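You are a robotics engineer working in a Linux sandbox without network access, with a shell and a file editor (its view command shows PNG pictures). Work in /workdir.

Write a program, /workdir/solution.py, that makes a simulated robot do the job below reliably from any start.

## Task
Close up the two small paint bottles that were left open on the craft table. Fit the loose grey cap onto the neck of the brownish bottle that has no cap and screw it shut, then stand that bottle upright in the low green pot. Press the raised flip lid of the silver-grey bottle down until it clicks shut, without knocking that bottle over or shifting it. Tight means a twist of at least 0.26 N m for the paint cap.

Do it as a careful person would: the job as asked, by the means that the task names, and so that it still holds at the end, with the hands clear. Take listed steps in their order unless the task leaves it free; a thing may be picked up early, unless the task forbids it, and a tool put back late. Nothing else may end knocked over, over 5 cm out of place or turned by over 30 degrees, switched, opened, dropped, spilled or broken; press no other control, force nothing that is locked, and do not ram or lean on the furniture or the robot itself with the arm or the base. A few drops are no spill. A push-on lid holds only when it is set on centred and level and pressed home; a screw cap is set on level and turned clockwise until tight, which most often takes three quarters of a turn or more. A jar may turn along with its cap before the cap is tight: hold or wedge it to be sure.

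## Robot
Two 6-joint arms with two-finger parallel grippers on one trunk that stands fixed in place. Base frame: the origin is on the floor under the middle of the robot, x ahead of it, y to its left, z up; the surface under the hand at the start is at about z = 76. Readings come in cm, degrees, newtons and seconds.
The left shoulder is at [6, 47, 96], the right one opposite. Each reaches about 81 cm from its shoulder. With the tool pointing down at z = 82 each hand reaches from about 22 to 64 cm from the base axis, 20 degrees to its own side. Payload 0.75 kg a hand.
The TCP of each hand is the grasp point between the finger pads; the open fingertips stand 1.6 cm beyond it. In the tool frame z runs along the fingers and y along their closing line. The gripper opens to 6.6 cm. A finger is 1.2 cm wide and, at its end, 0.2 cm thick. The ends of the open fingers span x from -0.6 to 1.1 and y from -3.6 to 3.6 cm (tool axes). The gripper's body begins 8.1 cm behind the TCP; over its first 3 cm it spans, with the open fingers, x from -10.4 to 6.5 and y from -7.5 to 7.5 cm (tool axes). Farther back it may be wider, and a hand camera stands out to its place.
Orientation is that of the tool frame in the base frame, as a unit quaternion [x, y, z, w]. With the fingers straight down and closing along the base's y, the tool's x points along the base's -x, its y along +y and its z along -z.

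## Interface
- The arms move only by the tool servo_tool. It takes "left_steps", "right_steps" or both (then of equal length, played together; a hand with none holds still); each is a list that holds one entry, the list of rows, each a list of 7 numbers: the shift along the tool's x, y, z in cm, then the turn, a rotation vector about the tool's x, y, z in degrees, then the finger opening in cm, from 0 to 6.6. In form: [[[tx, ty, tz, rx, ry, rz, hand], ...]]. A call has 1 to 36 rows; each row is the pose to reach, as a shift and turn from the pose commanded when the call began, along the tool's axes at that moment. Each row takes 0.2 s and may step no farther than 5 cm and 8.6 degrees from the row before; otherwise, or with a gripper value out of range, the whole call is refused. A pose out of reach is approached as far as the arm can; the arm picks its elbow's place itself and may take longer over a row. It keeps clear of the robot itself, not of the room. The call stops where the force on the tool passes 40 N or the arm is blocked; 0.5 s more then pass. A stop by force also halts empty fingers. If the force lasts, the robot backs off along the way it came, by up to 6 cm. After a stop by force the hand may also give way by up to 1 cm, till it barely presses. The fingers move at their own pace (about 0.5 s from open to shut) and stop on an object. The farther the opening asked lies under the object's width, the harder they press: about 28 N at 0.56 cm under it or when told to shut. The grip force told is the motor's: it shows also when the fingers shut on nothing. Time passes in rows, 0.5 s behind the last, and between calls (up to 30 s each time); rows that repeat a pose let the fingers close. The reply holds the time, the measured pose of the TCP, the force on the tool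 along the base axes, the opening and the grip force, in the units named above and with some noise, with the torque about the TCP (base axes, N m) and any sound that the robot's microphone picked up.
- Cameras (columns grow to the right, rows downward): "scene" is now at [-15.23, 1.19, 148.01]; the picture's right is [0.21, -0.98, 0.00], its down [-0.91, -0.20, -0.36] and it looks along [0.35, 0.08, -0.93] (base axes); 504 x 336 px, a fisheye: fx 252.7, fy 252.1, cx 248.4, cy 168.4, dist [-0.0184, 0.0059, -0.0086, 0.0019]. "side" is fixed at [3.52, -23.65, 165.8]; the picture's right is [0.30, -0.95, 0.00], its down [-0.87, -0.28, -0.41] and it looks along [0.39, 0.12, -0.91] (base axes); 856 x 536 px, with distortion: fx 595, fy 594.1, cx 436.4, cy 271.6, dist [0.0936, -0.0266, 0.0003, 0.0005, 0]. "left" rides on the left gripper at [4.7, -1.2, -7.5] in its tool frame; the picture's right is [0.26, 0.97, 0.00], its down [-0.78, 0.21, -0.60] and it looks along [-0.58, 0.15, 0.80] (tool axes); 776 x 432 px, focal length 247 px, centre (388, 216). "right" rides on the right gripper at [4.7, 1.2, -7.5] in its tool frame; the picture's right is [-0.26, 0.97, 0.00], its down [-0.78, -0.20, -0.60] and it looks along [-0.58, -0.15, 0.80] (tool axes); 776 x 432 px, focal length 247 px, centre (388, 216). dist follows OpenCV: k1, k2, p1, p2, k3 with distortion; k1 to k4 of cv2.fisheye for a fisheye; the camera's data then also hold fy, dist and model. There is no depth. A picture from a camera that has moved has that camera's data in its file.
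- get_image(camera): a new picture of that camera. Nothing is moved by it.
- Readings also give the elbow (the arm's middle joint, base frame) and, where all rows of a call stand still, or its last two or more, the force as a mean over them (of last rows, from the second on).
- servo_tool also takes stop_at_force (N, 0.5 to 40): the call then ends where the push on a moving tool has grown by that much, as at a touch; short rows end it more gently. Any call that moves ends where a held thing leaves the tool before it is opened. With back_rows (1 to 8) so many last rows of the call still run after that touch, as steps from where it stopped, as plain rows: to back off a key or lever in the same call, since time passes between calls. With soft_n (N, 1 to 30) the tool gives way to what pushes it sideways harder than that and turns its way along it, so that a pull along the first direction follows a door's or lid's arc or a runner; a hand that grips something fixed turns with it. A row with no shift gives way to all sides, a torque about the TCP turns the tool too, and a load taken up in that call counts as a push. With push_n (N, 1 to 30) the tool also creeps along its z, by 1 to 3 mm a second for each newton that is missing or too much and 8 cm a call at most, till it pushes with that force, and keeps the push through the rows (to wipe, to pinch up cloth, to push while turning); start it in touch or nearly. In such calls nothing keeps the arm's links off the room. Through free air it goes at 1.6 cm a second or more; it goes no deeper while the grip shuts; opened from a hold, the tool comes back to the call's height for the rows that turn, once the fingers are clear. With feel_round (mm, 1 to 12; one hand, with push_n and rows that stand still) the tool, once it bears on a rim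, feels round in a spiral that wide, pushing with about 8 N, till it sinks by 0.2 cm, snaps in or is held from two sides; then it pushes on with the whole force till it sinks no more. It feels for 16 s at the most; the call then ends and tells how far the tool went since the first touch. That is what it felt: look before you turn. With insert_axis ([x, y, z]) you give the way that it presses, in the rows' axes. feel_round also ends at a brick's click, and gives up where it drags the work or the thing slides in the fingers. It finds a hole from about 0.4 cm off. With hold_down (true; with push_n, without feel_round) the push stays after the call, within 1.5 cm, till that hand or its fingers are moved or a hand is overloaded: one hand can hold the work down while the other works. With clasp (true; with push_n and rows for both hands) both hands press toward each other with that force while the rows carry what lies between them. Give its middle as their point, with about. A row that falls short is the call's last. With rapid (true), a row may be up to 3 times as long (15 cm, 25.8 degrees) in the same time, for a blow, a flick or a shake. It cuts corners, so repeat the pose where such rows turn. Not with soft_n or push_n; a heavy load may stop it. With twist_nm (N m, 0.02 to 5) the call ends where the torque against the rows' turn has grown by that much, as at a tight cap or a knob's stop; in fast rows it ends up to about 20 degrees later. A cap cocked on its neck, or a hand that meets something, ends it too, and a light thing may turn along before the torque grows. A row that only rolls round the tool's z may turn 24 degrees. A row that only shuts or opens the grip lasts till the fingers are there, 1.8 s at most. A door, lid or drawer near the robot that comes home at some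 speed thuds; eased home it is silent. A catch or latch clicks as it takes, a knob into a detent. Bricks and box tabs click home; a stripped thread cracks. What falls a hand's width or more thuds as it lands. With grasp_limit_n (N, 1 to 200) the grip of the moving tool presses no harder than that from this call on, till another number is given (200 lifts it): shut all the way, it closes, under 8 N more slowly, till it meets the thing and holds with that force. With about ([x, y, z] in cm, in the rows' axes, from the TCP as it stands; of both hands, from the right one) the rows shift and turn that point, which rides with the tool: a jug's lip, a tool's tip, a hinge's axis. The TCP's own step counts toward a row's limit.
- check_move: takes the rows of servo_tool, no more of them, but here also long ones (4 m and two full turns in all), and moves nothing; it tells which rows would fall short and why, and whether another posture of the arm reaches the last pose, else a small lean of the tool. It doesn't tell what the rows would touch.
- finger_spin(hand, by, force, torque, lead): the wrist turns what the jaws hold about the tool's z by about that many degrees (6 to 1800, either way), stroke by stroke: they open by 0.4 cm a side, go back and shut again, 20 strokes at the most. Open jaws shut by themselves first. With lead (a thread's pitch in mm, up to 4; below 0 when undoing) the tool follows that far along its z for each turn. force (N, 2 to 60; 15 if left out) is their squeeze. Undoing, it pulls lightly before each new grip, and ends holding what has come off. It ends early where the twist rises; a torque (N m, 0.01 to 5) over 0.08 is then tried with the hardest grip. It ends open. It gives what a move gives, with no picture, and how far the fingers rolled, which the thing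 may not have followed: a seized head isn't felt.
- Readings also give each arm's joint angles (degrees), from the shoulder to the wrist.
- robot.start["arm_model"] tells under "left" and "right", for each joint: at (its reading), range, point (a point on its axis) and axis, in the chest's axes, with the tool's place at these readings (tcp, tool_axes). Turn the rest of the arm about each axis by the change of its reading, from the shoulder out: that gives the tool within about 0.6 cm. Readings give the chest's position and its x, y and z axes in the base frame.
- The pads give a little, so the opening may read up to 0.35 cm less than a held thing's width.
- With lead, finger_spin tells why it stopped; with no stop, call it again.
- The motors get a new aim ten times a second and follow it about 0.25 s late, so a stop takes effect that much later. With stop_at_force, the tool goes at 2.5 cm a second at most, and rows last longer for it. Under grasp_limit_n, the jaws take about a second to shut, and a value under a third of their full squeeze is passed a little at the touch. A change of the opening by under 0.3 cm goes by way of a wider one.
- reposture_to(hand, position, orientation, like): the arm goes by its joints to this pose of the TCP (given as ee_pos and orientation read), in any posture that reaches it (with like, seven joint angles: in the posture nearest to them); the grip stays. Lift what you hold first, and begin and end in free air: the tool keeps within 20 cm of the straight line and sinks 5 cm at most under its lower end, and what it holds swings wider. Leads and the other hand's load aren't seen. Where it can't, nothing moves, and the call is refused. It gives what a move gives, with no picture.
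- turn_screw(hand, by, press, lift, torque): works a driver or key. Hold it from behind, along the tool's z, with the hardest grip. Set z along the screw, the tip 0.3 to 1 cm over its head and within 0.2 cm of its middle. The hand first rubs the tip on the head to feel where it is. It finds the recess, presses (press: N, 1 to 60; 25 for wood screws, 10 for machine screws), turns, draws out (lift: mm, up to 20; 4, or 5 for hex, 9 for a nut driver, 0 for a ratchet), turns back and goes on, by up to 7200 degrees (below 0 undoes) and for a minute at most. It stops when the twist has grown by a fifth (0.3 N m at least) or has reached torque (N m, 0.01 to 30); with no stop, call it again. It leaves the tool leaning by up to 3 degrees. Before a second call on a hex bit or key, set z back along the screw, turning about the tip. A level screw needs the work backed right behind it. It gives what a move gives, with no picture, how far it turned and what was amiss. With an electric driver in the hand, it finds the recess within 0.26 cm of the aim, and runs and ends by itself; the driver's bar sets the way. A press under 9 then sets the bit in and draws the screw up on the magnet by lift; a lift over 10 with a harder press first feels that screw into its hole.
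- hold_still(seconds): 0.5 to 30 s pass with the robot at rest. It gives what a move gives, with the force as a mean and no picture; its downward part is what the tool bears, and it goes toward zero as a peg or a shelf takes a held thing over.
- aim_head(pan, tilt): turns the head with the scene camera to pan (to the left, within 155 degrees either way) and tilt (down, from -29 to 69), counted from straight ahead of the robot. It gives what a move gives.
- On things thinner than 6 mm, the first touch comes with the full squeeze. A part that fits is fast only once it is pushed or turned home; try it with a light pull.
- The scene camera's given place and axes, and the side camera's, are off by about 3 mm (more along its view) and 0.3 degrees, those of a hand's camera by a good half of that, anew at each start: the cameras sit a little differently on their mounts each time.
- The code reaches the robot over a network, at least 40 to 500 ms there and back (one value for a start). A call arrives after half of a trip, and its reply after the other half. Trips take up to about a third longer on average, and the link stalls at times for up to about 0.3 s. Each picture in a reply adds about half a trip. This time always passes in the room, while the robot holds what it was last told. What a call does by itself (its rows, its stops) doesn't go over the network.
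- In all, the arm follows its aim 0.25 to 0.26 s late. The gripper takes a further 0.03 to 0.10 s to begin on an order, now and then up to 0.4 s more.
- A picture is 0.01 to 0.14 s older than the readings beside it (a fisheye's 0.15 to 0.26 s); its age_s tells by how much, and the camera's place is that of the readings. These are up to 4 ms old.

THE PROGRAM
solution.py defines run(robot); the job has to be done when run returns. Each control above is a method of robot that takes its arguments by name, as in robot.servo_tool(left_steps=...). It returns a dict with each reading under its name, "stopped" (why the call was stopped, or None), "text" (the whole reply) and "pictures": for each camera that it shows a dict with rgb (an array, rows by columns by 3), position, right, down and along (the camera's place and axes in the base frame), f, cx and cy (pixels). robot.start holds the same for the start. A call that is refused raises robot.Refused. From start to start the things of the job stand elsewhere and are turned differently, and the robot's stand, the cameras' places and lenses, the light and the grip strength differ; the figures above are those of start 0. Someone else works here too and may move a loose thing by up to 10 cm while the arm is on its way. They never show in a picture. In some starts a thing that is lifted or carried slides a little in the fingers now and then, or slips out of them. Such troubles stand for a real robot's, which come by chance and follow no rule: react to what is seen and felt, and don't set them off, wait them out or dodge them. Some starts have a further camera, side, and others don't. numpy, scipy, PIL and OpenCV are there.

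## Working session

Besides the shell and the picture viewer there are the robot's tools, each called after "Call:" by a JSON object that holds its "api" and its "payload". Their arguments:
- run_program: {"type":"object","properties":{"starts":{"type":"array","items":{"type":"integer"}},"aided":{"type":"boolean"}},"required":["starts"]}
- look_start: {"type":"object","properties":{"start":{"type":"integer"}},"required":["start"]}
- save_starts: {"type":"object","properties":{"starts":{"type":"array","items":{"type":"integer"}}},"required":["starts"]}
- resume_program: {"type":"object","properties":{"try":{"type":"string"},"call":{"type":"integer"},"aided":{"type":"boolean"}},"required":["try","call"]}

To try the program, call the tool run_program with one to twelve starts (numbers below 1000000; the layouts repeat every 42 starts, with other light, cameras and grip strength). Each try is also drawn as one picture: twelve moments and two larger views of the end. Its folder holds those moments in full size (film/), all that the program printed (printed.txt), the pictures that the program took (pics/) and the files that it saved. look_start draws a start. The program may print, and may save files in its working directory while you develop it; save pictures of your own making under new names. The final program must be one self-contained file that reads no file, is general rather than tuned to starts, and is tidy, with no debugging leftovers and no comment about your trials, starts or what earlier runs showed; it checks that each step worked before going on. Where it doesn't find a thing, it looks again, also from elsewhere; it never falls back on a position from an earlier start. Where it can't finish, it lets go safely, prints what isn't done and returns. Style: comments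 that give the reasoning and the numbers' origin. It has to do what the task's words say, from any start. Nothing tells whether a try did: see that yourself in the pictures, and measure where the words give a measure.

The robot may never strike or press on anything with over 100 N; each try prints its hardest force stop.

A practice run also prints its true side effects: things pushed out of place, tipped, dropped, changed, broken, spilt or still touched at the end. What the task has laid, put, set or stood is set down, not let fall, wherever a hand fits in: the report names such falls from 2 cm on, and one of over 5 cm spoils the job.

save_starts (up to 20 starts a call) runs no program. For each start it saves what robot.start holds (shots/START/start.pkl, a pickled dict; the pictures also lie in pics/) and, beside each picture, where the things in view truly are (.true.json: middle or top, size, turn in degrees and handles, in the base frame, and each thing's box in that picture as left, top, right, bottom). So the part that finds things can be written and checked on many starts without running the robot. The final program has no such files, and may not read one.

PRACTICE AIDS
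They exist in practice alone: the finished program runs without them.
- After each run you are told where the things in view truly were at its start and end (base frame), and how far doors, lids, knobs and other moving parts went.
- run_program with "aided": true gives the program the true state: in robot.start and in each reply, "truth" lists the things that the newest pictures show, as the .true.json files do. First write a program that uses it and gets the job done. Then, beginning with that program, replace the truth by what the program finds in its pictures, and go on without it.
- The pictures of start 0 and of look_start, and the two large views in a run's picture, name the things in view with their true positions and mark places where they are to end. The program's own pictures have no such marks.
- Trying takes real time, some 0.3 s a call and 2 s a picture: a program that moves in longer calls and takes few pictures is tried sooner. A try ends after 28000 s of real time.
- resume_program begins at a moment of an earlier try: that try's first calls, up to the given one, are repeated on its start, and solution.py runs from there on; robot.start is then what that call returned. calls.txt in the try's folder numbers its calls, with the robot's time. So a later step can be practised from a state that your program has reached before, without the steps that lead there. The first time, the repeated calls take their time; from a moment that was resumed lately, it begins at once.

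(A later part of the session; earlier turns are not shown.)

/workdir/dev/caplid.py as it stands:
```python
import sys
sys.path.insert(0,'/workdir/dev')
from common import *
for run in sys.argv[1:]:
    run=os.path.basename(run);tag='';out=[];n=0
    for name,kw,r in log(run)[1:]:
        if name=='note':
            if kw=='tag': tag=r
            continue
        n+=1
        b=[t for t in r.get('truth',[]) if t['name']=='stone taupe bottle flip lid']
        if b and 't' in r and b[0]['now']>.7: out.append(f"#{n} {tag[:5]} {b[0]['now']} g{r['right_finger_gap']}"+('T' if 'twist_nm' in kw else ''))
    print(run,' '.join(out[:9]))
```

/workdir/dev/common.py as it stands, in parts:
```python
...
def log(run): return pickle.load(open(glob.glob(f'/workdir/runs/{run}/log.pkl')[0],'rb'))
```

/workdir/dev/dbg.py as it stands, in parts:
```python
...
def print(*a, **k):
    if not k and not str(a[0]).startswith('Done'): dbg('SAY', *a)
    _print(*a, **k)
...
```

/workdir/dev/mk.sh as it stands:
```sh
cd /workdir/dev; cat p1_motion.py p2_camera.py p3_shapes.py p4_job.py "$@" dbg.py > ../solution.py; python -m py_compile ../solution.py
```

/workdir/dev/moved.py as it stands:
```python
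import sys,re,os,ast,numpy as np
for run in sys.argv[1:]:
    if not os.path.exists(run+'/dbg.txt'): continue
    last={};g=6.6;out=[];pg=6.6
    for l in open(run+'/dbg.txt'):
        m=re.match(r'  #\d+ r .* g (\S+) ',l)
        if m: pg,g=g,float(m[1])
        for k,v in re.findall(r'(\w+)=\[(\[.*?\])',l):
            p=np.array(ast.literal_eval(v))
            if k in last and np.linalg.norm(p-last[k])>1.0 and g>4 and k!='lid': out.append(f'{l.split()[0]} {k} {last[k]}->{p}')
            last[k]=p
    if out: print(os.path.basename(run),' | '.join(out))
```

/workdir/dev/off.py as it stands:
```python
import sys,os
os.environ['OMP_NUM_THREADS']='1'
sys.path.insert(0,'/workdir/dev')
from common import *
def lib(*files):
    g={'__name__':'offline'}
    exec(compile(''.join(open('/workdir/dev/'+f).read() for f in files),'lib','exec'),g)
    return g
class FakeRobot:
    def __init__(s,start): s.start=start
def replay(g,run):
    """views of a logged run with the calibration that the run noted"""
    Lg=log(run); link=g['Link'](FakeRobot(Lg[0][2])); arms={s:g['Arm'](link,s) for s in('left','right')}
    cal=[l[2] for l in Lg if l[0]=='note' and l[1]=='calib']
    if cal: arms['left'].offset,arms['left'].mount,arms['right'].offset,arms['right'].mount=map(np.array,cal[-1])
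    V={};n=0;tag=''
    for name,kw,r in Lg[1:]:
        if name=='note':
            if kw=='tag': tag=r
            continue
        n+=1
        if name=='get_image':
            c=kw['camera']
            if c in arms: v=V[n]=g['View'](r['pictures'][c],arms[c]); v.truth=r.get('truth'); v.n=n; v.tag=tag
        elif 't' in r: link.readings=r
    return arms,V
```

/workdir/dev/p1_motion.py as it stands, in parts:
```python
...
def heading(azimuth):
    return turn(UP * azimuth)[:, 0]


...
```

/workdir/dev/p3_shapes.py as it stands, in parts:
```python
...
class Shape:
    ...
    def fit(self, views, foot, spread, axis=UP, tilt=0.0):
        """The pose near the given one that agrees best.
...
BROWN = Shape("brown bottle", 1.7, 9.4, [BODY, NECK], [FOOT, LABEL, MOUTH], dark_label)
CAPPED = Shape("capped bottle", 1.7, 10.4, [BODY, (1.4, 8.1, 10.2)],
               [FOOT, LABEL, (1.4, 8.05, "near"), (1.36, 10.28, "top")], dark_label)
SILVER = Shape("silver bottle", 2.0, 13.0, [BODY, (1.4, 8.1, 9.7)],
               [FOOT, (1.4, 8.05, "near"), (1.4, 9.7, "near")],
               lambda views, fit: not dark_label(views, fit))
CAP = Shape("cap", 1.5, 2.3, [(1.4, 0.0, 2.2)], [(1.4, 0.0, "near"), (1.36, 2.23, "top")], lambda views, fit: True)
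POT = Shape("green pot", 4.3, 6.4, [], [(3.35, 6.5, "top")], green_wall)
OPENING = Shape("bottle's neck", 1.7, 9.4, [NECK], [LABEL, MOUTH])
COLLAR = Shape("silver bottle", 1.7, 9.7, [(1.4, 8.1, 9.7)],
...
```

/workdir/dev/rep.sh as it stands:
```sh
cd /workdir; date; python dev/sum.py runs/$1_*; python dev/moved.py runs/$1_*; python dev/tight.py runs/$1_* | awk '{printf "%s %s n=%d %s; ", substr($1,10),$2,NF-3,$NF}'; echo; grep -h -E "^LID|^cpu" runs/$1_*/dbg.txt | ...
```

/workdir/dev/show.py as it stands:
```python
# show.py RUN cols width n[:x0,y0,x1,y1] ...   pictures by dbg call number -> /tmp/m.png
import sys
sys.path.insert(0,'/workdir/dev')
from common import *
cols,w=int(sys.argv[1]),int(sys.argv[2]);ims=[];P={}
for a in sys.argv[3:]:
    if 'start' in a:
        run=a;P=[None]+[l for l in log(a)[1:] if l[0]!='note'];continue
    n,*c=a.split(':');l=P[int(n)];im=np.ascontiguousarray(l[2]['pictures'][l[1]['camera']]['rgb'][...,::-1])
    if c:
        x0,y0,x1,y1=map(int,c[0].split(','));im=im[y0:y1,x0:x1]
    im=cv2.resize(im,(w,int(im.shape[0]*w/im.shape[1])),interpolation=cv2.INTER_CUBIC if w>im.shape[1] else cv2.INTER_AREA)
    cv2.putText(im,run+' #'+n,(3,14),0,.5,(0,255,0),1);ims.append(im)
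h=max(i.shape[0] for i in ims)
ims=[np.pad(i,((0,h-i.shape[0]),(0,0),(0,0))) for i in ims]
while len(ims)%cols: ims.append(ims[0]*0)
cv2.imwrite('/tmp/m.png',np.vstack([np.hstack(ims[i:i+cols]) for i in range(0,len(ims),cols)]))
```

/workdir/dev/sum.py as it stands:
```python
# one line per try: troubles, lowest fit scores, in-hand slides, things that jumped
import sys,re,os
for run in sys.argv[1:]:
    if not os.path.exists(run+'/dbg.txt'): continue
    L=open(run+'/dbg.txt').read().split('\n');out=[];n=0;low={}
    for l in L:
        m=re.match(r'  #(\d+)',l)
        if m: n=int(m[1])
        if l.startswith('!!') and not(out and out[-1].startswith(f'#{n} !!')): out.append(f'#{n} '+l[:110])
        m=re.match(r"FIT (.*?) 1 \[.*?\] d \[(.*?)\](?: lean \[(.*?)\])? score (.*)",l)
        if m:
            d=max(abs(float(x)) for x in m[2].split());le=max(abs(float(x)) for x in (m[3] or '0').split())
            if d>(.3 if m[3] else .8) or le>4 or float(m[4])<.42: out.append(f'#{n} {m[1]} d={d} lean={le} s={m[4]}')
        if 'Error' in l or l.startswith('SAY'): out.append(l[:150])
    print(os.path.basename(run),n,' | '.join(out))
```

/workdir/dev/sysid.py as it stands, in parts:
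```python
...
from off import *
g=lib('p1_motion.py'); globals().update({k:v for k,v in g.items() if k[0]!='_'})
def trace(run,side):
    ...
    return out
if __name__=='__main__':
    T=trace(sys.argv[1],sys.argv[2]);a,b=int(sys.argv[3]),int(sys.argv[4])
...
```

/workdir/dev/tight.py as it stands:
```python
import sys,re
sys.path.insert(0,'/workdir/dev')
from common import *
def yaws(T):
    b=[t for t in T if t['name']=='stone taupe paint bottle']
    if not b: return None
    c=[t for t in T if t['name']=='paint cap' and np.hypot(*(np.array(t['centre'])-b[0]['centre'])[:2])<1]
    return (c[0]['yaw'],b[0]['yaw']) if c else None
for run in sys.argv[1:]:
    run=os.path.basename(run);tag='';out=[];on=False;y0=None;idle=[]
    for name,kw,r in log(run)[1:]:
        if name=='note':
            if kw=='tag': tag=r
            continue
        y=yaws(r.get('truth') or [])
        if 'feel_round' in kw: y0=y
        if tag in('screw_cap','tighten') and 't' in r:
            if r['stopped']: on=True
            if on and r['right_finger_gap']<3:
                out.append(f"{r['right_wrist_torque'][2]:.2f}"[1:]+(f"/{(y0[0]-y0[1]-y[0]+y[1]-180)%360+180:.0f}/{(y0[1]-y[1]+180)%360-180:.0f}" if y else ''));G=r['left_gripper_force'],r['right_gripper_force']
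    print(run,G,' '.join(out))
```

Call:
{"api": "run_program", "payload": {"starts": [22,24,25,26], "aided": true}}

```text
start 22: the program ran to its end; ended at 382 s after 185 calls; force stops 0; side effects: none; picture: runs/024_start22/film.png
truly, at the start (base frame, cm): stone taupe paint bottle middle [44.1, -10.7, 80.7], turned 17.0 degrees; water pot top [45.1, -35.7, 76.4], turned 44.0 degrees; silver bottle flip lid middle [48.2, 3.6, 87.2], turned to 70.0 degrees (shut 0.0, open 150.0); paint cap middle [47.0, 4.0, 84.9], turned 180.0 degrees; silver paint bottle middle [47.0, 4.0, 80.7], turned -180.0 degrees; water pot middle [45.1, -35.7, 79.2], turned 44.0 degrees; stone taupe bottle flip lid middle [47.0, -22.0, 78.0], turned to -0.0 degrees (shut 0.0, open 150.0); paint cap middle [47.0, -22.0, 76.8], turned 180.0 degrees; flat paintbrush middle [57.9, -14.7, 77.2], turned 0.0 degrees; red paint dish middle [45.0, -58.0, 77.3], turned 180.0 degrees; blank canvas middle [63.0, -51.0, 76.8], turned -92.0 degrees; clay heart middle [64.4, -6.6, 77.4], turned 180.0 degrees; clay flower middle [69.9, -16.9, 78.9], turned -180.0 degrees; grape middle [69.1, 19.1, 78.5], turned -180.0 degrees; grape middle [70.4, 18.3, 79.9], turned -180.0 degrees; tea biscuit middle [68.1, 22.3, 79.0], turned 177.0 degrees
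truly, at the end (base frame, cm): stone taupe paint bottle middle [45.1, -35.9, 81.1], turned 1.0 degrees; water pot top [45.1, -35.7, 76.4], turned 44.0 degrees; silver bottle flip lid middle [47.0, 4.0, 86.0], turned to -0.0 degrees (shut 0.0, open 150.0); stone taupe bottle flip lid middle [45.1, -35.9, 86.4], turned to 0.0 degrees (shut 0.0, open 150.0); paint cap middle [45.1, -35.9, 85.3], turned 117.0 degrees; water pot middle [45.1, -35.7, 79.2], turned 44.0 degrees; paint cap middle [47.0, 4.0, 84.9], turned -180.0 degrees; red paint dish middle [45.0, -58.0, 77.3], turned 180.0 degrees; silver paint bottle middle [47.0, 4.0, 80.7], turned -180.0 degrees; fine paintbrush middle [33.0, -68.3, 76.4], turned -89.0 degrees; blue paint dish middle [45.0, -66.5, 77.3], turned 180.0 degrees; wide paintbrush middle [37.0, -68.3, 76.4], turned -89.0 degrees; blank canvas middle [63.0, -51.0, 76.8], turned -92.0 degrees; flat paintbrush middle [57.9, -14.7, 77.2], turned 0.0 degrees; tea biscuit middle [67.4, 23.8, 79.2], turned 177.0 degrees; tea biscuit middle [68.1, 22.3, 79.0], turned 177.0 degrees
truly, parts that move: silver bottle flip lid turns from 0 (shut) to 150 (open) degrees: 70 at the start, -0 to 70 on the way, -0 at the end; stone taupe bottle flip lid turns from 0 (shut) to 150 (open) degrees: -0 at the start, -0 to 0.4 on the way, 0 at the end; ivory bottle flip lid turns from 0 (shut) to 150 (open) degrees: -0 at the start, -0 to -0 on the way, -0 at the end; raw sienna bottle flip lid turns from 0 (shut) to 150 (open) degrees: 0 at the start, 0 to 0 on the way, 0 at the end; snow white bottle flip lid turns from 0 (shut) to 150 (open) degrees: -0 at the start, -0 to -0 on the way, -0 at the end
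Done: screwing the cap on the brown bottle
Done: standing that bottle in the green pot
Done: shutting the silver bottle's flip lid

start 24: the program ran to its end; ended at 431 s after 208 calls; force stops 0; side effects: none; picture: runs/024_start24/film.png
truly, at the start (base frame, cm): stone taupe paint bottle middle [47.4, -9.9, 80.7], turned 10.0 degrees; water pot top [38.6, -35.8, 76.4], turned -68.0 degrees; silver bottle flip lid middle [48.2, -1.4, 87.2], turned to 70.0 degrees (shut 0.0, open 150.0); paint cap middle [47.0, -1.0, 84.9], turned 180.0 degrees; silver paint bottle middle [47.0, -1.0, 80.7], turned -180.0 degrees; water pot middle [38.6, -35.8, 79.2], turned -68.0 degrees; stone taupe bottle flip lid middle [47.0, -27.0, 78.0], turned to -0.0 degrees (shut 0.0, open 150.0); paint cap middle [47.0, -27.0, 76.8], turned 180.0 degrees; flat paintbrush middle [57.9, -19.7, 77.2], turned 0.0 degrees; tea biscuit middle [67.4, 18.8, 79.2], turned 177.0 degrees; tea biscuit middle [68.1, 17.3, 79.0], turned 177.0 degrees; clay heart middle [64.4, -11.6, 77.4], turned 180.0 degrees; grape middle [70.4, 13.3, 79.9], turned -180.0 degrees; grape middle [71.7, 11.7, 80.7], turned -180.0 degrees; grape middle [71.4, 14.9, 80.6], turned -180.0 degrees; grape middle [72.5, 14.2, 82.2], turned -180.0 degrees
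truly, at the end (base frame, cm): stone taupe paint bottle middle [38.6, -36.1, 81.1], turned -24.0 degrees; water pot top [38.6, -35.8, 76.4], turned -68.0 degrees; silver bottle flip lid middle [46.9, -1.1, 86.0], turned to -0.0 degrees (shut 0.0, open 150.0); stone taupe bottle flip lid middle [38.6, -36.0, 86.4], turned to -0.0 degrees (shut 0.0, open 150.0); paint cap middle [38.6, -36.1, 85.3], turned 107.0 degrees; water pot middle [38.6, -35.8, 79.2], turned -68.0 degrees; red paint dish middle [45.0, -63.0, 77.3], turned 180.0 degrees; paint cap middle [46.9, -1.1, 84.9], turned 180.0 degrees; silver paint bottle middle [46.9, -1.1, 80.7], turned 180.0 degrees; flat paintbrush middle [57.9, -19.7, 77.2], turned 0.0 degrees; fine paintbrush middle [33.0, -73.3, 76.4], turned -89.0 degrees; blue paint dish middle [45.0, -71.5, 77.3], turned 180.0 degrees; blank canvas middle [63.0, -56.0, 76.8], turned -92.0 degrees; wide paintbrush middle [37.0, -73.3, 76.4], turned -89.0 degrees
truly, parts that move: silver bottle flip lid turns from 0 (shut) to 150 (open) degrees: 70 at the start, -0 to 70 on the way, -0 at the end; stone taupe bottle flip lid turns from 0 (shut) to 150 (open) degrees: -0 at the start, -0 to 4.7 on the way, -0 at the end; ivory bottle flip lid turns from 0 (shut) to 150 (open) degrees: -0 at the start, -0 to -0 on the way, -0 at the end; raw sienna bottle flip lid turns from 0 (shut) to 150 (open) degrees: 0 at the start, 0 to 0 on the way, 0 at the end; snow white bottle flip lid turns from 0 (shut) to 150 (open) degrees: -0 at the start, -0 to -0 on the way, -0 at the end
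Done: screwing the cap on the brown bottle
Done: standing that bottle in the green pot
Done: shutting the silver bottle's flip lid

start 25: the program ran to its end; ended at 364 s after 184 calls; force stops 0; side effects: none; picture: runs/024_start25/film.png
truly, at the start (base frame, cm): stone taupe paint bottle middle [46.1, -7.3, 80.7], turned -155.0 degrees; water pot top [46.5, -40.7, 76.4], turned -157.0 degrees; silver bottle flip lid middle [48.2, 3.6, 87.2], turned to 70.0 degrees (shut 0.0, open 150.0); paint cap middle [47.0, 4.0, 84.9], turned 180.0 degrees; silver paint bottle middle [47.0, 4.0, 80.7], turned 180.0 degrees; stone taupe bottle flip lid middle [47.0, -22.0, 78.0], turned to -0.0 degrees (shut 0.0, open 150.0); water pot middle [46.5, -40.7, 79.2], turned -157.0 degrees; paint cap middle [47.0, -22.0, 76.8], turned 180.0 degrees; flat paintbrush middle [57.8, -14.7, 77.2], turned 0.0 degrees; clay heart middle [64.4, -6.6, 77.4], turned 180.0 degrees; grape middle [70.4, 18.3, 79.9], turned 180.0 degrees; grape middle [71.7, 16.6, 80.7], turned 180.0 degrees; tea biscuit middle [68.2, 22.2, 79.0], turned 177.0 degrees; tea biscuit middle [67.5, 23.8, 79.2], turned 177.0 degrees
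truly, at the end (base frame, cm): stone taupe paint bottle middle [46.9, -41.1, 81.1], turned -176.0 degrees; water pot top [46.5, -40.7, 76.4], turned -157.0 degrees; silver bottle flip lid middle [47.0, 4.0, 86.0], turned to -0.0 degrees (shut 0.0, open 150.0); stone taupe bottle flip lid middle [46.9, -41.1, 86.4], turned to -0.0 degrees (shut 0.0, open 150.0); paint cap middle [46.9, -41.1, 85.3], turned 112.0 degrees; water pot middle [46.5, -40.7, 79.2], turned -157.0 degrees; red paint dish middle [45.0, -58.0, 77.3], turned 180.0 degrees; paint cap middle [47.1, 4.0, 84.9], turned 180.0 degrees; silver paint bottle middle [47.1, 4.0, 80.7], turned 180.0 degrees; fine paintbrush middle [33.0, -68.3, 76.4], turned -89.0 degrees; blue paint dish middle [45.0, -66.5, 77.3], turned 180.0 degrees; wide paintbrush middle [37.0, -68.3, 76.4], turned -89.0 degrees; blank canvas middle [63.0, -51.0, 76.8], turned -92.0 degrees; flat paintbrush middle [57.8, -14.7, 77.2], turned 0.0 degrees; tea biscuit middle [68.2, 22.2, 79.0], turned 177.0 degrees; yellow paint dish middle [45.0, -75.0, 77.3], turned 180.0 degrees
truly, parts that move: silver bottle flip lid turns from 0 (shut) to 150 (open) degrees: 70 at the start, -0 to 70 on the way, -0 at the end; stone taupe bottle flip lid turns from 0 (shut) to 150 (open) degrees: -0 at the start, -0 to 0.2 on the way, -0 at the end; ivory bottle flip lid turns from 0 (shut) to 150 (open) degrees: -0 at the start, -0 to -0 on the way, -0 at the end; raw sienna bottle flip lid turns from 0 (shut) to 150 (open) degrees: 0 at the start, 0 to 0 on the way, 0 at the end; snow white bottle flip lid turns from 0 (shut) to 150 (open) degrees: -0 at the start, -0 to -0 on the way, -0 at the end
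Done: screwing the cap on the brown bottle
Done: standing that bottle in the green pot
Done: shutting the silver bottle's flip lid

start 26: the program ran to its end; ended at 445 s after 186 calls; force stops 0; side effects: none; picture: runs/024_start26/film.png
truly, at the start (base frame, cm): stone taupe paint bottle middle [43.7, -5.4, 80.7], turned -144.0 degrees; water pot top [37.1, -32.7, 76.4], turned 117.0 degrees; silver bottle flip lid middle [48.2, 3.6, 87.2], turned to 70.0 degrees (shut 0.0, open 150.0); paint cap middle [47.0, 4.0, 84.9], turned 180.0 degrees; silver paint bottle middle [47.0, 4.0, 80.7], turned 180.0 degrees; water pot middle [37.1, -32.7, 79.2], turned 117.0 degrees; stone taupe bottle flip lid middle [47.0, -22.0, 78.0], turned to -0.0 degrees (shut 0.0, open 150.0); paint cap middle [47.0, -22.0, 76.8], turned 180.0 degrees; flat paintbrush middle [57.8, -14.7, 77.2], turned 0.0 degrees; clay heart middle [64.4, -6.6, 77.4], turned 180.0 degrees; tea biscuit middle [67.5, 23.8, 79.2], turned 177.0 degrees; tea biscuit middle [68.2, 22.2, 79.0], turned 177.0 degrees; grape middle [70.4, 18.3, 79.9], turned 180.0 degrees; grape middle [71.7, 16.6, 80.7], turned 180.0 degrees; grape middle [71.4, 19.9, 80.6], turned 180.0 degrees; grape middle [72.5, 19.2, 82.2], turned 180.0 degrees
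truly, at the end (base frame, cm): stone taupe paint bottle middle [37.1, -33.1, 81.1], turned -149.0 degrees; water pot top [37.1, -32.7, 76.4], turned 117.0 degrees; silver bottle flip lid middle [47.0, 4.0, 86.0], turned to -0.0 degrees (shut 0.0, open 150.0); stone taupe bottle flip lid middle [37.1, -33.1, 86.4], turned to 0.0 degrees (shut 0.0, open 150.0); paint cap middle [37.1, -33.1, 85.3], turned 129.0 degrees; water pot middle [37.1, -32.7, 79.2], turned 117.0 degrees; paint cap middle [47.0, 4.0, 84.9], turned 180.0 degrees; red paint dish middle [45.0, -58.0, 77.3], turned 180.0 degrees; silver paint bottle middle [47.0, 4.0, 80.7], turned 180.0 degrees; fine paintbrush middle [33.0, -68.3, 76.4], turned -89.0 degrees; blue paint dish middle [45.0, -66.5, 77.3], turned 180.0 degrees; wide paintbrush middle [37.0, -68.3, 76.4], turned -89.0 degrees; blank canvas middle [63.0, -51.0, 76.8], turned -92.0 degrees; flat paintbrush middle [57.8, -14.7, 77.2], turned 0.0 degrees; tea biscuit middle [68.2, 22.2, 79.0], turned 177.0 degrees; yellow paint dish middle [45.0, -75.0, 77.3], turned 180.0 degrees
truly, parts that move: silver bottle flip lid turns from 0 (shut) to 150 (open) degrees: 70 at the start, -0 to 70 on the way, -0 at the end; stone taupe bottle flip lid turns from 0 (shut) to 150 (open) degrees: -0 at the start, -0 to 0.4 on the way, 0 at the end; raw sienna bottle flip lid turns from 0 (shut) to 150 (open) degrees: 0 at the start, 0 to 0 on the way, 0 at the end; snow white bottle flip lid turns from 0 (shut) to 150 (open) degrees: -0 at the start, -0 to -0 on the way, -0 at the end; ivory bottle flip lid turns from 0 (shut) to 150 (open) degrees: -0 at the start, -0 to -0 on the way, -0 at the end
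Done: screwing the cap on the brown bottle
Done: standing that bottle in the green pot
Done: shutting the silver bottle's flip lid
```

```bash
cd /workdir && sh dev/rep.sh 024; echo; python dev/caplid.py runs/024*
```

```text
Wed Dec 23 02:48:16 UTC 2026
024_start22 185 #147 green pot d=1.08 lean=0.0 s=0.54 | #155 capped bottle d=0.77 lean=0.74 s=0.69
024_start24 208 #139 cap d=0.92 lean=0.0 s=0.72
024_start25 184 #52 brown bottle d=1.42 lean=1.19 s=0.63 | #80 cap d=0.36 lean=0.74 s=0.79 | #144 capped bottle d=0.32 lean=2.29 s=0.8 | #154 capped bottle d=0.61 lean=0.59 s=0.62
024_start26 186 
22 (28.6, n=9 .50/353/17; 24 (24.3, n=22 .41/350/34; 25 (33.0, n=12 .54/355/17; 26 (32.8, n=5 .57/353/4; 
LID 342 72 LID -18.0 6 cpu 28.72 LID 342 66 LID -18.0 0 cpu 28.42 LID 342 66 LID -18.0 0 cpu 29.04 LID 342 72 LID -18.0 6 cpu 27.84 
024_start22 
024_start24 #145 screw 0.8 g2.76 #146 screw 0.8 g2.76 #147 screw 1.7 g2.73 #148 screw 2.6 g2.7 #149 screw 3.4 g2.7 #150 screw 4.0 g2.67 #151 screw 4.7 g2.67 #152 screw 4.4 g2.67
024_start25 
024_start26 
```

```bash
cd /workdir && python dev/tight.py runs/024*; sed -n '/#117 /,/#158 /p' runs/024_start24/dbg.txt | cut -c1-210; sed -n '/>> stand_in_pot/,/>> park/p' runs/024_start22/dbg.txt | cut -c1-200; grep "FIT green" runs/024_start22/dbg.txt | head -3
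```

```text
024_start22 (28.6, 29.5) 0.24/346/3 .02/346/5 .16/347/7 .16/346/10 .30/346/13 .29/346/16 .46/348/16 .43/351/16 .50/353/17
024_start24 (24.3, 25.8) 0.11/343/8 .25/344/9 .29/345/10 .11/346/13 .16/346/16 .17/346/19 .37/346/20 .45/348/21 .40/350/22 .44/351/22 .43/350/23 .49/350/23 .23/351/26 0.04/350/27 .20/350/28 .28/350/31 .33/351/31 .28/351/31 .39/350/32 .44/351/33 .42/350/34 .41/350/34
024_start25 (33.0, 33.0) 0.20/343/3 .30/344/3 .34/347/3 .36/348/4 .39/350/5 .38/351/7 .26/350/11 .23/350/14 .35/351/16 .41/352/17 .49/354/17 .54/355/17
024_start26 (32.8, 33.2) 0.26/346/3 .30/346/3 .47/349/3 .52/351/3 .57/353/4
  #117 r p [35.23, -8.87, 85.45] q6 68.1 F [2.0, 2.9, 3.6] Tz -0.06 g 5.55 0.1    cap=[[34.9,-8.6,85.0],-154.0,1]
  #118 pic right 
FIT cap 1 [35.53 -8.6  84.36] d [ 0.09  0.02 -0.13] score 0.73
  #119 r p [35.11, -9.14, 85.36] q6 67.5 F [-1.5, -0.8, -1.1] Tz -0.01 g 5.55 0.1    
  #120 r p [35.24, -9.07, 85.56] q6 67.9 F [4.9, 8.0, -1.1] Tz -0.05 g 5.55 0.0    cap=[[34.8,-8.6,85.0],-154.0,1]
  #121 r p [35.25, -8.96, 85.83] q6 67.8 F [9.8, 12.6, -1.4] Tz -0.03 g 5.55 0.2    
  #122 r p [35.21, -8.94, 86.08] q6 67.7 F [9.6, 14.2, -0.9] Tz 0.03 g 5.55 0.1    
  #123 r p [35.2, -8.97, 86.09] q6 67.7 F [7.2, 9.3, 0.0] Tz -0.04 g 2.67 28.0    cap=[[34.8,-8.6,85.0],-153.0,1]
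  #124 r p [35.17, -8.79, 86.02] q6 133.9 F [-1.6, -1.7, 0.2] Tz -0.11 g 2.67 28.2 {'twist_nm': 0.2, 'push_n': 4} d): the torque grew by the amount asked; the commanded pose is now the m  brown=[[35.0,-8.2,80.7
  #125 r p [35.29, -8.63, 85.99] q6 135.4 F [0.5, 1.5, 10.9] Tz 0.25 g 2.67 28.1 {'push_n': 4}   brown=[[35.1,-8.1,80.7],1.0,0] cap=[[35.1,-8.1,84.9],139.0,0]
  #126 r p [35.27, -8.61, 86.0] q6 138.3 F [1.5, 0.7, 7.7] Tz 0.29 g 2.67 27.9 {'push_n': 4}   brown=[[35.1,-8.1,80.7],0.0,0] cap=[[35.1,-8.0,84.9],137.0,0]
  #127 r p [35.23, -8.53, 86.0] q6 142.0 F [2.4, 4.3, 10.5] Tz 0.11 g 2.67 28.0 {'push_n': 4}   brown=[[35.0,-7.9,80.7],-3.0,0] cap=[[35.1,-8.0,84.9],133.0,0]
  #128 r p [35.22, -8.44, 85.99] q6 144.8 F [0.2, 2.1, 7.3] Tz 0.16 g 2.67 28.2 {'push_n': 4}   brown=[[35.0,-7.9,80.7],-6.0,0] cap=[[35.0,-7.9,84.9],130.0,0]
  #129 r p [35.18, -8.36, 85.99] q6 147.8 F [1.3, 3.0, 10.1] Tz 0.17 g 2.67 28.6 {'push_n': 4}   brown=[[35.0,-7.8,80.7],-9.0,0] cap=[[35.0,-7.8,84.9],127.0,0]
  #130 r p [35.15, -8.33, 86.0] q6 149.7 F [-5.5, -3.9, 7.8] Tz 0.37 g 2.67 28.2 {'push_n': 4}   brown=[[35.0,-7.8,80.7],-10.0,0] cap=[[35.0,-7.8,84.9],126.0,0]
  #131 r p [35.16, -8.32, 85.99] q6 152.7 F [-4.6, -4.3, 9.6] Tz 0.45 g 2.67 27.9 {'push_n': 4}   brown=[[35.0,-7.7,80.7],-11.0,0] cap=[[35.0,-7.8,84.9],123.0,0]
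  #132 r p [35.16, -8.31, 85.99] q6 155.4 F [-5.1, -4.3, 9.5] Tz 0.4 g 2.67 28.3 {'push_n': 4}   brown=[[35.0,-7.7,80.7],-12.0,0] cap=[[35.0,-7.7,84.9],120.0,0]
  #133 r p [35.16, -8.29, 85.97] q6 158.7 F [-1.1, 0.8, 9.8] Tz 0.44 g 2.67 27.8 {'push_n': 4}   cap=[[35.0,-7.7,84.9],119.0,0]
  #134 r p [35.15, -8.29, 85.96] q6 161.3 F [-2.6, -0.3, 9.0] Tz 0.43 g 2.67 27.8 {'push_n': 4}   brown=[[35.0,-7.7,80.7],-13.0,0]
  #135 r p [35.14, -8.29, 85.94] q6 164.3 F [-3.1, -1.1, 8.1] Tz 0.49 g 2.64 27.3 {'push_n': 4}   
  #136 r p [35.09, -8.2, 85.94] q6 168.2 F [4.6, 10.1, 11.7] Tz 0.23 g 2.64 27.4 {'push_n': 4}   brown=[[35.0,-7.6,80.7],-16.0,0] cap=[[35.0,-7.6,84.9],115.0,0]
  #137 r p [35.35, -8.62, 85.54] q6 169.3 F [-3.8, -5.2, 2.7] Tz -0.04 g 5.52 0.0    brown=[[34.9,-7.6,80.7],-17.0,0] cap=[[34.9,-7.6,84.9],115.0,0]
  #138 r p [35.36, -8.67, 85.49] q6 68.3 F [-1.7, -3.6, 1.6] Tz -0.1 g 5.52 0.0    brown=[[34.8,-7.6,80.7],-17.0,0] cap=[[34.9,-7.7,84.9],115.0,0]
  #139 pic right 
FIT cap 1 [35.51 -7.68 84.32] d [-0.03  0.92 -0.03] score 0.72
  #140 r p [35.24, -8.38, 85.46] q6 68.3 F [-5.5, -8.2, 0.1] Tz -0.04 g 5.52 0.0    cap=[[34.9,-7.6,84.9],115.0,0]
  #141 r p [35.15, -7.83, 85.84] q6 68.3 F [6.1, 7.6, 1.3] Tz 0.0 g 5.52 0.0    
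  #142 r p [35.04, -8.18, 85.56] q6 68.4 F [9.6, 12.4, 0.5] Tz -0.06 g 5.52 0.1    
  #143 r p [35.25, -8.04, 86.0] q6 68.4 F [1.3, 1.8, -1.3] Tz 0.02 g 5.52 0.0    
  #144 r p [35.19, -8.07, 86.02] q6 68.5 F [-0.5, 1.1, 0.3] Tz -0.04 g 2.73 27.9    brown=[[34.8,-7.7,80.7],-17.0,1] cap=[[34.8,-7.7,84.9],115.0,1]
  #145 r p [35.3, -7.94, 86.0] q6 70.2 F [5.1, 8.5, 13.9] Tz 0.2 g 2.76 28.3 {'push_n': 4}   brown=[[34.9,-7.5,80.7],-18.0,0] caplid=[1] cap=[[34.9,-7.6,84.9],114.0,1]
  #146 r p [35.3, -7.9, 86.01] q6 73.2 F [-3.3, -5.1, 3.6] Tz 0.28 g 2.76 28.4 {'push_n': 4}   brown=[[34.9,-7.5,80.7],-21.0,1] cap=[[34.9,-7.5,84.9],111.0,1]
  #147 r p [35.39, -7.91, 85.98] q6 76.5 F [0.2, -1.1, 10.6] Tz 0.33 g 2.73 27.6 {'push_n': 4}   brown=[[34.9,-7.4,80.7],-21.0,0] caplid=[2] cap=[[35.0,-7.5,84.9],110.0,1]
  #148 r p [35.43, -7.95, 85.98] q6 79.2 F [0.0, -1.7, 8.1] Tz 0.28 g 2.7 26.9 {'push_n': 4}   caplid=[3]
  #149 r p [35.46, -7.97, 85.99] q6 82.0 F [-6.2, -10.9, 5.0] Tz 0.39 g 2.7 26.6 {'push_n': 4}   brown=[[35.0,-7.4,80.7],-22.0,0]
  #150 r p [35.48, -7.96, 85.99] q6 85.0 F [-5.8, -7.8, 9.8] Tz 0.44 g 2.67 26.9 {'push_n': 4}   brown=[[35.0,-7.4,80.7],-23.0,0] caplid=[4] cap=[[34.9,-7.4,84.9],108.0,1]
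  #151 r p [35.51, -7.98, 85.98] q6 87.9 F [-2.3, -4.7, 9.1] Tz 0.42 g 2.67 25.9 {'push_n': 4}   brown=[[35.0,-7.4,80.7],-24.0,0] caplid=[5] cap=[[34.9,-7.4,84.9],108.0,0]
  #152 r p [35.54, -8.03, 85.97] q6 91.0 F [-5.0, -9.0, 8.1] Tz 0.41 g 2.67 25.8 {'push_n': 4}   brown=[[35.0,-7.3,80.7],-24.0,0] caplid=[4]
  #153 r p [35.49, -7.97, 85.58] q6 92.5 F [0.7, 0.5, 5.1] Tz 0.0 g 5.55 0.1   {'heard': 'click'} brown=[[34.8,-7.5,80.7],-24.0,0] caplid=[0] cap=[[34.8,-7.5,84.9],108.0,0]
  #154 pic right 
FIT cap 1 [35.36 -7.53 84.28] d [-0.15  0.15 -0.04] score 0.75
>> park right
  #155 r p [35.52, -8.07, 85.53] q6 92.5 F [1.2, -0.2, 7.2] Tz 0.0 g 6.54 0.2    brown=[[34.8,-7.4,80.7],-24.0,1] cap=[[34.9,-7.4,84.9],108.0,1]
  #156 r p [35.35, -8.03, 91.34] q6 92.5 F [8.0, 9.2, -0.5] Tz 0.01 g 6.57 0.0    brown=[[34.7,-7.5,80.7],-24.0,0] cap=[[34.7,-7.5,84.9],108.0,0]
  #157 r p [31.62, -38.27, 97.96] q6 11.6 F [8.9, 5.2, 1.7] Tz -0.03 g 6.57 0.1    
>> park left
  #158 l p [34.45, -8.47, 81.5] q6 0.7 F [0.5, -0.1, 0.3] Tz -0.07 g 6.57 0.0    brown=[[34.6,-7.5,80.7],-24.0,0] cap=[[34.6,-7.5,84.9],107.0,0]
>> stand_in_pot
>> pick capped bottle 
  #136 r p [35.74, -8.37, 92.16] q6 38.3 F [-3.0, -3.6, -0.6] Tz 0.01 g 6.45 0.1    
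  #137 pic right 
FIT capped bottle 1 [35.66 -7.95 76.23] d [-0.13  0.    0.04] score 0.69
  #138 r p [35.72, -8.04, 90.02] q6 38.7 F [1.0, 2.4, -0.7] Tz 0.03 g 6.45 0.0    
  #139 pic right 
FIT capped bottle 1 [35.66 -7.94 76.27] d [0.   0.   0.05] score 0.69
  #140 r p [35.8, -8.2, 86.13] q6 38.2 F [-2.1, -3.8, -1.6] Tz 0.01 g 6.45 0.0    
  #141 r p [35.67, -8.14, 86.11] q6 38.6 F [-3.6, -5.8, -2.1] Tz 0.07 g 6.45 0.0    
  #142 r p [35.62, -8.13, 86.12] q6 38.6 F [0.4, 0.5, 0.6] Tz 0.02 g 2.7 29.5    brown=[[35.2,-8.2,80.7],0.0,1] cap=[[35.2,-8.2,84.9],116.0,1]
>> carry  
  #143 r p [35.59, -8.31, 93.91] q6 38.4 F [-5.5, -7.3, -6.6] Tz -0.03 g 2.68 29.6    brown=[[35.1,-8.3,88.5],0.0,1] cap=[[35.2,-8.3,92.7],116.0,1]
  #144 r p [35.8, -8.03, 94.66] q6 38.8 F [6.6, 7.3, 0.6] Tz -0.04 g 2.68 30.1    brown=[[35.4,-8.0,89.2],0.0,1] cap=[[35.4,-8.1,93.4],116.0,1]
  #145 pic right cap=[[35.4,-8.0,93.4],116.0,1]
FIT capped bottle 1 [35.7  -7.68 84.76] d [ 0.01  0.11 -0.05] lean [ 0.67 -0.53] score 0.82
  #146 r p [45.23, -35.96, 94.69] q6 0.9 F [0.0, 2.0, 0.7] Tz -0.02 g 2.68 29.1    brown=[[45.0,-35.6,89.1],0.0,2] cap=[[45.0,-35.8,93.3],116.0,2]
  #147 pic right 
FIT capped bottle 1 [ 45.07 -35.22  84.62] d [-0.16  0.02 -0.11] lean [ 1.3  -1.97] score 0.64
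FIT green pot 1 [ 45.17 -35.47  77.46] d [-0.04  0.05  1.08] score 0.54
  #148 r p [45.37, -36.07, 95.07] q6 1.9 F [-2.6, -2.1, -1.7] Tz 0.02 g 2.68 30.3    brown=[[45.1,-35.9,89.5],0.0,1] cap=[[45.1,-35.9,93.7],116.0,1]
>> put_down  
  #149 r p [45.25, -35.73, 89.41] q6 1.9 F [6.5, 2.5, 0.8] Tz -0.01 g 2.68 29.3    brown=[[45.0,-35.6,83.8],0.0,1] cap=[[45.0,-35.7,88.0],116.0,1]
  #150 pic right 
FIT capped bottle 1 [ 45.12 -35.27  79.6 ] d [ 0.   -0.02  0.27] lean [ 0.78 -1.09] score 0.68
  #151 r p [45.34, -35.94, 88.11] q6 1.7 F [1.0, 1.8, 0.0] Tz 0.02 g 2.68 30.2    brown=[[45.0,-35.8,82.5],0.0,1] cap=[[45.1,-35.9,86.7],116.0,1]
  #152 r p [45.39, -35.94, 87.43] q6 2.0 F [-0.3, -1.2, -2.1] Tz 0.0 g 2.68 30.1    brown=[[45.1,-35.9,81.9],0.0,1] cap=[[45.1,-35.9,86.1],116.0,1]
  #153 r p [45.37, -35.89, 87.46] q6 1.9 F [1.0, 1.1, -0.4] Tz 0.0 g 6.58 0.0    brown=[[45.1,-35.9,81.1],1.0,0] cap=[[45.1,-35.9,85.3],117.0,0]
  #154 r p [45.51, -35.9, 92.73] q6 1.8 F [9.7, 3.9, 1.8] Tz 0.01 g 6.58 0.1    
  #155 pic right 
FIT green pot 1 [ 44.92 -35.49  77.56] d [-0.25 -0.02  0.09] score 0.85
FIT capped bottle 1 [ 45.17 -35.72  77.09] d [-0.   -0.25 -0.77] lean [0.74 0.22] score 0.69
>> park right
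FIT green pot 20 [ 45.21 -35.52  76.39] d [0.01 0.08 0.39] score 0.69
FIT green pot 20 [ 43.53 -54.55  76.29] d [-0.07  0.25  0.29] score 0.26
FIT green pot 20 [ 44.78 -60.29  75.96] d [-0.02 -0.29 -0.04] score 0.2
```

```bash
cd /workdir && python dev/show.py 2 776 024_start22 147 155 024_start25 154 024_start24 139; grep -h "FIT green pot 1 " runs/02[2-4]*/dbg.txt | cut -c1-90; grep -h "FIT green pot 20 .*score 0.[5-9]" runs/0{18,19,22,23,24}*/dbg.txt | cut -c1-90
```

```text
FIT green pot 1 [ 35.83 -24.26  76.64] d [ 0.22 -0.05  0.49] score 0.59
FIT green pot 1 [ 40.84 -44.56  76.9 ] d [0.2 0.  0.5] score 0.6
FIT green pot 1 [ 44.83 -38.91  76.96] d [-0.03  0.45  0.49] score 0.53
FIT green pot 1 [ 42.16 -26.97  76.74] d [ 0.27 -0.06  0.25] score 0.5
FIT green pot 1 [ 38.71 -41.59  76.63] d [ 0.16 -0.06  0.21] score 0.51
FIT green pot 1 [ 36.84 -21.45  76.82] d [0.23 0.04 0.63] score 0.49
FIT green pot 1 [ 45.38 -35.22  76.5 ] d [0.13 0.22 0.11] score 0.5
FIT green pot 1 [ 45.45 -35.22  76.52] d [0.07 0.   0.02] score 0.79
FIT green pot 1 [ 35.96 -37.17  76.49] d [ 0.25 -0.09  0.17] score 0.49
FIT green pot 1 [ 35.93 -36.91  76.36] d [-0.03  0.26 -0.13] score 0.74
FIT green pot 1 [ 45.17 -35.47  77.46] d [-0.04  0.05  1.08] score 0.54
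FIT green pot 1 [ 44.92 -35.49  77.56] d [-0.25 -0.02  0.09] score 0.85
FIT green pot 1 [ 39.08 -36.01  76.68] d [-0.04 -0.03  0.31] score 0.46
FIT green pot 1 [ 39.24 -35.62  76.57] d [ 0.16  0.39 -0.11] score 0.77
FIT green pot 1 [ 46.3  -40.76  76.79] d [0.14 0.4  0.21] score 0.47
FIT green pot 1 [ 46.38 -41.12  76.92] d [ 0.08 -0.36  0.13] score 0.65
FIT green pot 1 [ 37.06 -32.87  76.23] d [-0.14 -0.37 -0.02] score 0.44
FIT green pot 1 [ 37.41 -32.77  76.24] d [0.34 0.1  0.  ] score 0.71
FIT green pot 20 [ 43.47 -34.58  76.31] d [-0.13  0.02  0.31] score 0.7
FIT green pot 20 [ 38.97 -40.72  76.07] d [-0.13 -0.12  0.07] score 0.69
FIT green pot 20 [ 34.92 -33.71  76.27] d [ 0.02 -0.01  0.27] score 0.73
FIT green pot 20 [ 35.79 -30.49  76.15] d [-0.01 -0.09  0.15] score 0.71
FIT green pot 20 [ 38.81 -38.72  76.07] d [0.01 0.08 0.07] score 0.71
FIT green pot 20 [ 48.9  -33.77  76.2 ] d [-0.1  -0.07  0.2 ] score 0.68
FIT green pot 20 [ 37.77 -24.35  76.29] d [-0.13  0.05  0.29] score 0.76
FIT green pot 20 [ 37.61 -35.96  76.31] d [0.01 0.14 0.31] score 0.73
FIT green pot 20 [ 44.05 -44.13  76.43] d [-0.15  0.07  0.43] score 0.71
FIT green pot 20 [ 44.05 -44.16  76.35] d [-0.15  0.04  0.35] score 0.72
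FIT green pot 20 [ 38.15 -42.79  75.96] d [-0.05 -0.09 -0.04] score 0.67
FIT green pot 20 [ 35.63 -24.19  76.19] d [-0.17 -0.09  0.19] score 0.75
FIT green pot 20 [ 35.61 -24.22  76.15] d [ 0.11 -0.12  0.15] score 0.77
FIT green pot 20 [ 40.65 -44.56  76.39] d [-0.25  0.24  0.39] score 0.68
FIT green pot 20 [ 44.86 -39.35  76.47] d [-0.24  0.05  0.47] score 0.7
FIT green pot 20 [ 41.89 -26.91  76.49] d [-0.21  0.19  0.49] score 0.73
FIT green pot 20 [ 38.55 -41.53  76.43] d [0.05 0.27 0.43] score 0.77
FIT green pot 20 [ 36.61 -21.49  76.2 ] d [-0.09 -0.09  0.2 ] score 0.76
FIT green pot 20 [ 45.24 -35.45  76.39] d [-0.36  0.15  0.39] score 0.68
FIT green pot 20 [ 35.71 -37.08  76.32] d [0.11 0.12 0.32] score 0.74
FIT green pot 20 [ 35.69 -37.18  76.26] d [0.09 0.02 0.26] score 0.52
FIT green pot 20 [ 35.63 -37.1   76.25] d [0.03 0.1  0.25] score 0.52
FIT green pot 20 [ 35.65 -37.1   76.26] d [0.05 0.1  0.26] score 0.51
FIT green pot 20 [ 35.68 -37.13  76.29] d [0.08 0.07 0.29] score 0.51
FIT green pot 20 [ 35.64 -37.09  76.28] d [0.04 0.11 0.28] score 0.51
FIT green pot 20 [ 45.21 -35.52  76.39] d [0.01 0.08 0.39] score 0.69
FIT green pot 20 [ 39.11 -35.98  76.37] d [-0.09  0.02  0.37] score 0.73
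FIT green pot 20 [ 46.16 -41.16  76.58] d [-0.24  0.04  0.58] score 0.66
FIT green pot 20 [ 37.21 -32.5   76.25] d [ 0.01 -0.1   0.25] score 0.69
```

View /tmp/m.png

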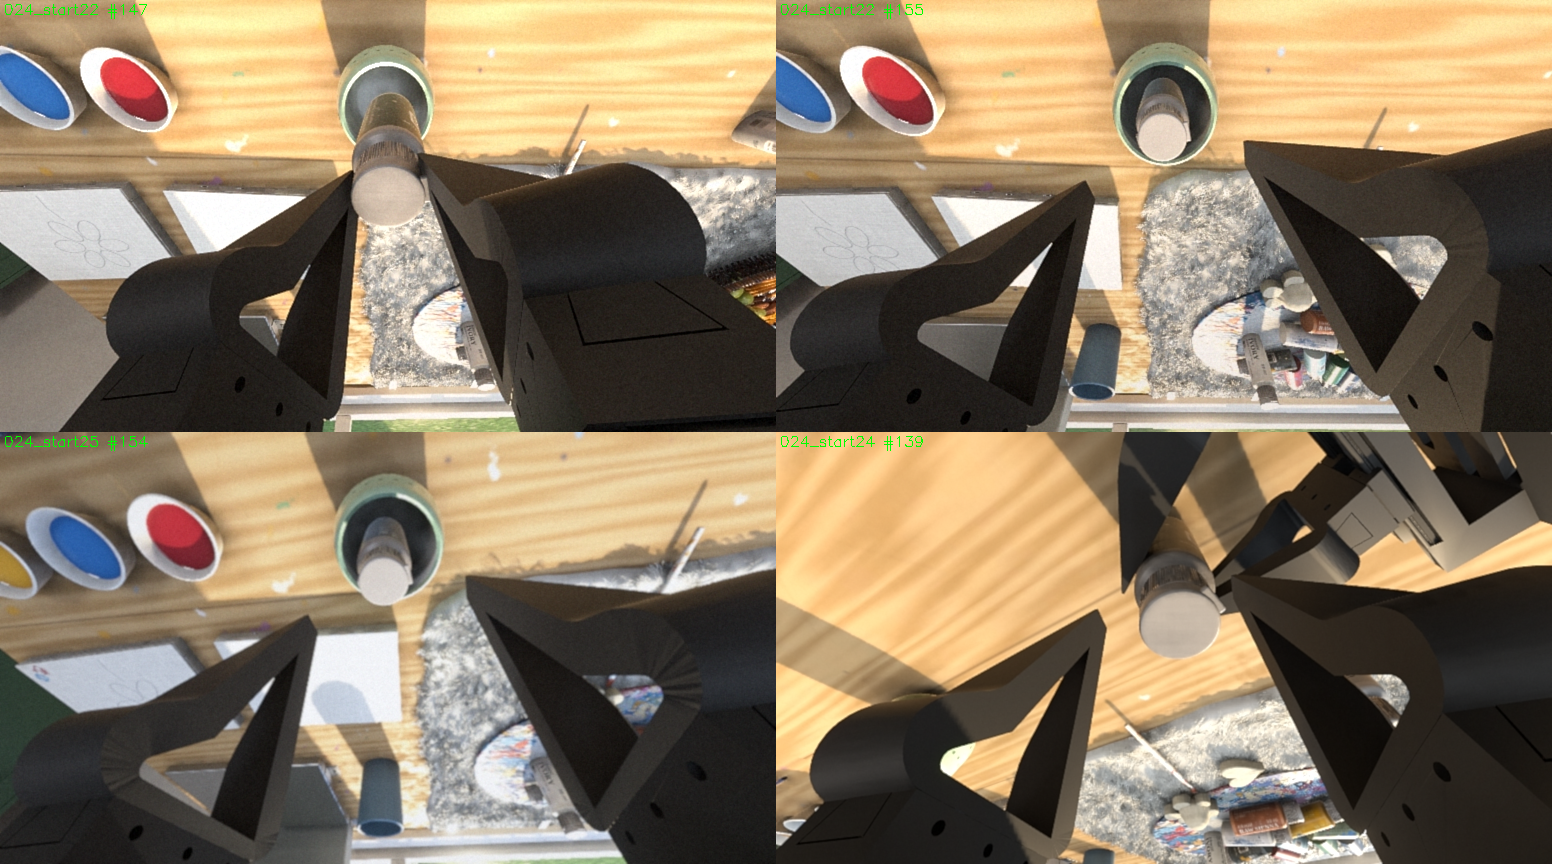

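```bash
cd /workdir && cat > dev/sights.py <<'E'
import sys
sys.path.insert(0,'/workdir/dev')
from off import *
g=lib('p1_motion.py','p2_camera.py','p3_shapes.py');globals().update({k:v for k,v in g.items() if not k.startswith('__')})
SH={'brown bottle':BROWN,'capped bottle':CAPPED,'silver bottle':SILVER,'cap':CAP,'green pot':POT,"bottle's neck":OPENING}
def sights(run):
    arms,V=replay(g,run);n=0;tag=''
    for name,kw,r in log(run)[1:]:
        if name!='note': n+=1;continue
        if kw=='tag': tag=r
        if kw=='fit' and r[1]==1 and n in V: yield tag,V[n],SH[r[0]],r
if __name__=='__main__':
    rng=np.random.default_rng(1);R={}
    for run in sys.argv[1:]:
        for tag,v,sh,r in sights(os.path.basename(run)):
            if r[5] or (sh is SILVER and v.arm.side=='right'): continue
            true=r[6][0];e=R.setdefault((sh.name,tag),[[],[]]);e[0].append(r[6][2])
            for d in (1.5,2,3,4,6):
                f=sh.fit([v],true+d*heading(rng.uniform(0,360)),0.4)
                if np.linalg.norm(f.foot-true)>0.6: e[1].append((f.score,d,np.linalg.norm(f.foot-true),f.foot[2]-true[2]))
    for k,(a,b) in R.items():
        b=sorted(b,reverse=True)
        print(k,'n',len(a),'true',np.round(np.percentile(a,[0,10,50]),2),'wrong',len(b),np.round(b[:3],2).tolist())
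E
python dev/sights.py runs/024* runs/022*
```

```text
('brown bottle', 'pick') n 20 true [0.58 0.63 0.67] wrong 65 [[0.49, 2.0, 1.06, -1.0], [0.45, 2.0, 1.36, -1.35], [0.45, 3.0, 0.92, -0.5]]
('brown bottle', 'put_down') n 10 true [0.64 0.67 0.72] wrong 31 [[0.48, 2.0, 1.14, -1.12], [0.25, 2.0, 1.6, -0.78], [0.23, 3.0, 4.18, 0.05]]
('brown bottle', 'hold') n 30 true [0.49 0.56 0.66] wrong 109 [[0.65, 2.0, 0.65, -0.3], [0.6, 1.5, 0.67, 0.31], [0.6, 1.5, 0.66, -0.32]]
('cap', 'pick') n 20 true [0.69 0.71 0.75] wrong 61 [[0.4, 6.0, 5.69, -1.03], [0.3, 6.0, 5.62, -0.94], [0.26, 3.0, 3.95, -0.24]]
("bottle's neck", 'set_cap_on') n 10 true [0.64 0.67 0.72] wrong 36 [[0.72, 1.5, 1.34, 0.03], [0.71, 1.5, 0.78, -0.0], [0.34, 2.0, 1.46, -0.56]]
('cap', 'screw_cap') n 43 true [0.56 0.61 0.71] wrong 159 [[0.4, 1.5, 1.34, -0.69], [0.39, 2.0, 1.15, -0.57], [0.39, 4.0, 3.99, -0.07]]
('capped bottle', 'pick') n 22 true [0.62 0.66 0.7 ] wrong 64 [[0.33, 2.0, 1.09, 0.03], [0.29, 3.0, 1.53, -0.49], [0.29, 3.0, 1.65, -0.53]]
('green pot', 'carry') n 4 true [0.44 0.44 0.46] wrong 11 [[0.5, 3.0, 1.2, 0.88], [0.4, 4.0, 4.37, -0.39], [0.23, 3.0, 1.75, -0.38]]
('green pot', 'put_down') n 4 true [0.65 0.67 0.74] wrong 12 [[0.84, 3.0, 1.28, 1.14], [0.63, 2.0, 0.65, 0.57], [0.27, 3.0, 1.4, 0.83]]
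('silver bottle', 'hold') n 30 true [0.48 0.55 0.6 ] wrong 101 [[0.64, 2.0, 1.09, -0.67], [0.62, 2.0, 1.06, -0.64], [0.62, 3.0, 1.28, -0.78]]
('cap', 'hold') n 4 true [0.58 0.61 0.67] wrong 13 [[0.29, 3.0, 3.44, -1.36], [0.28, 2.0, 3.3, -1.18], [0.27, 3.0, 3.61, -0.38]]
('green pot', 'pick') n 6 true [0.49 0.49 0.52] wrong 20 [[0.74, 6.0, 6.96, 0.1], [0.6, 2.0, 1.3, 1.14], [0.51, 1.5, 0.62, 0.25]]
```

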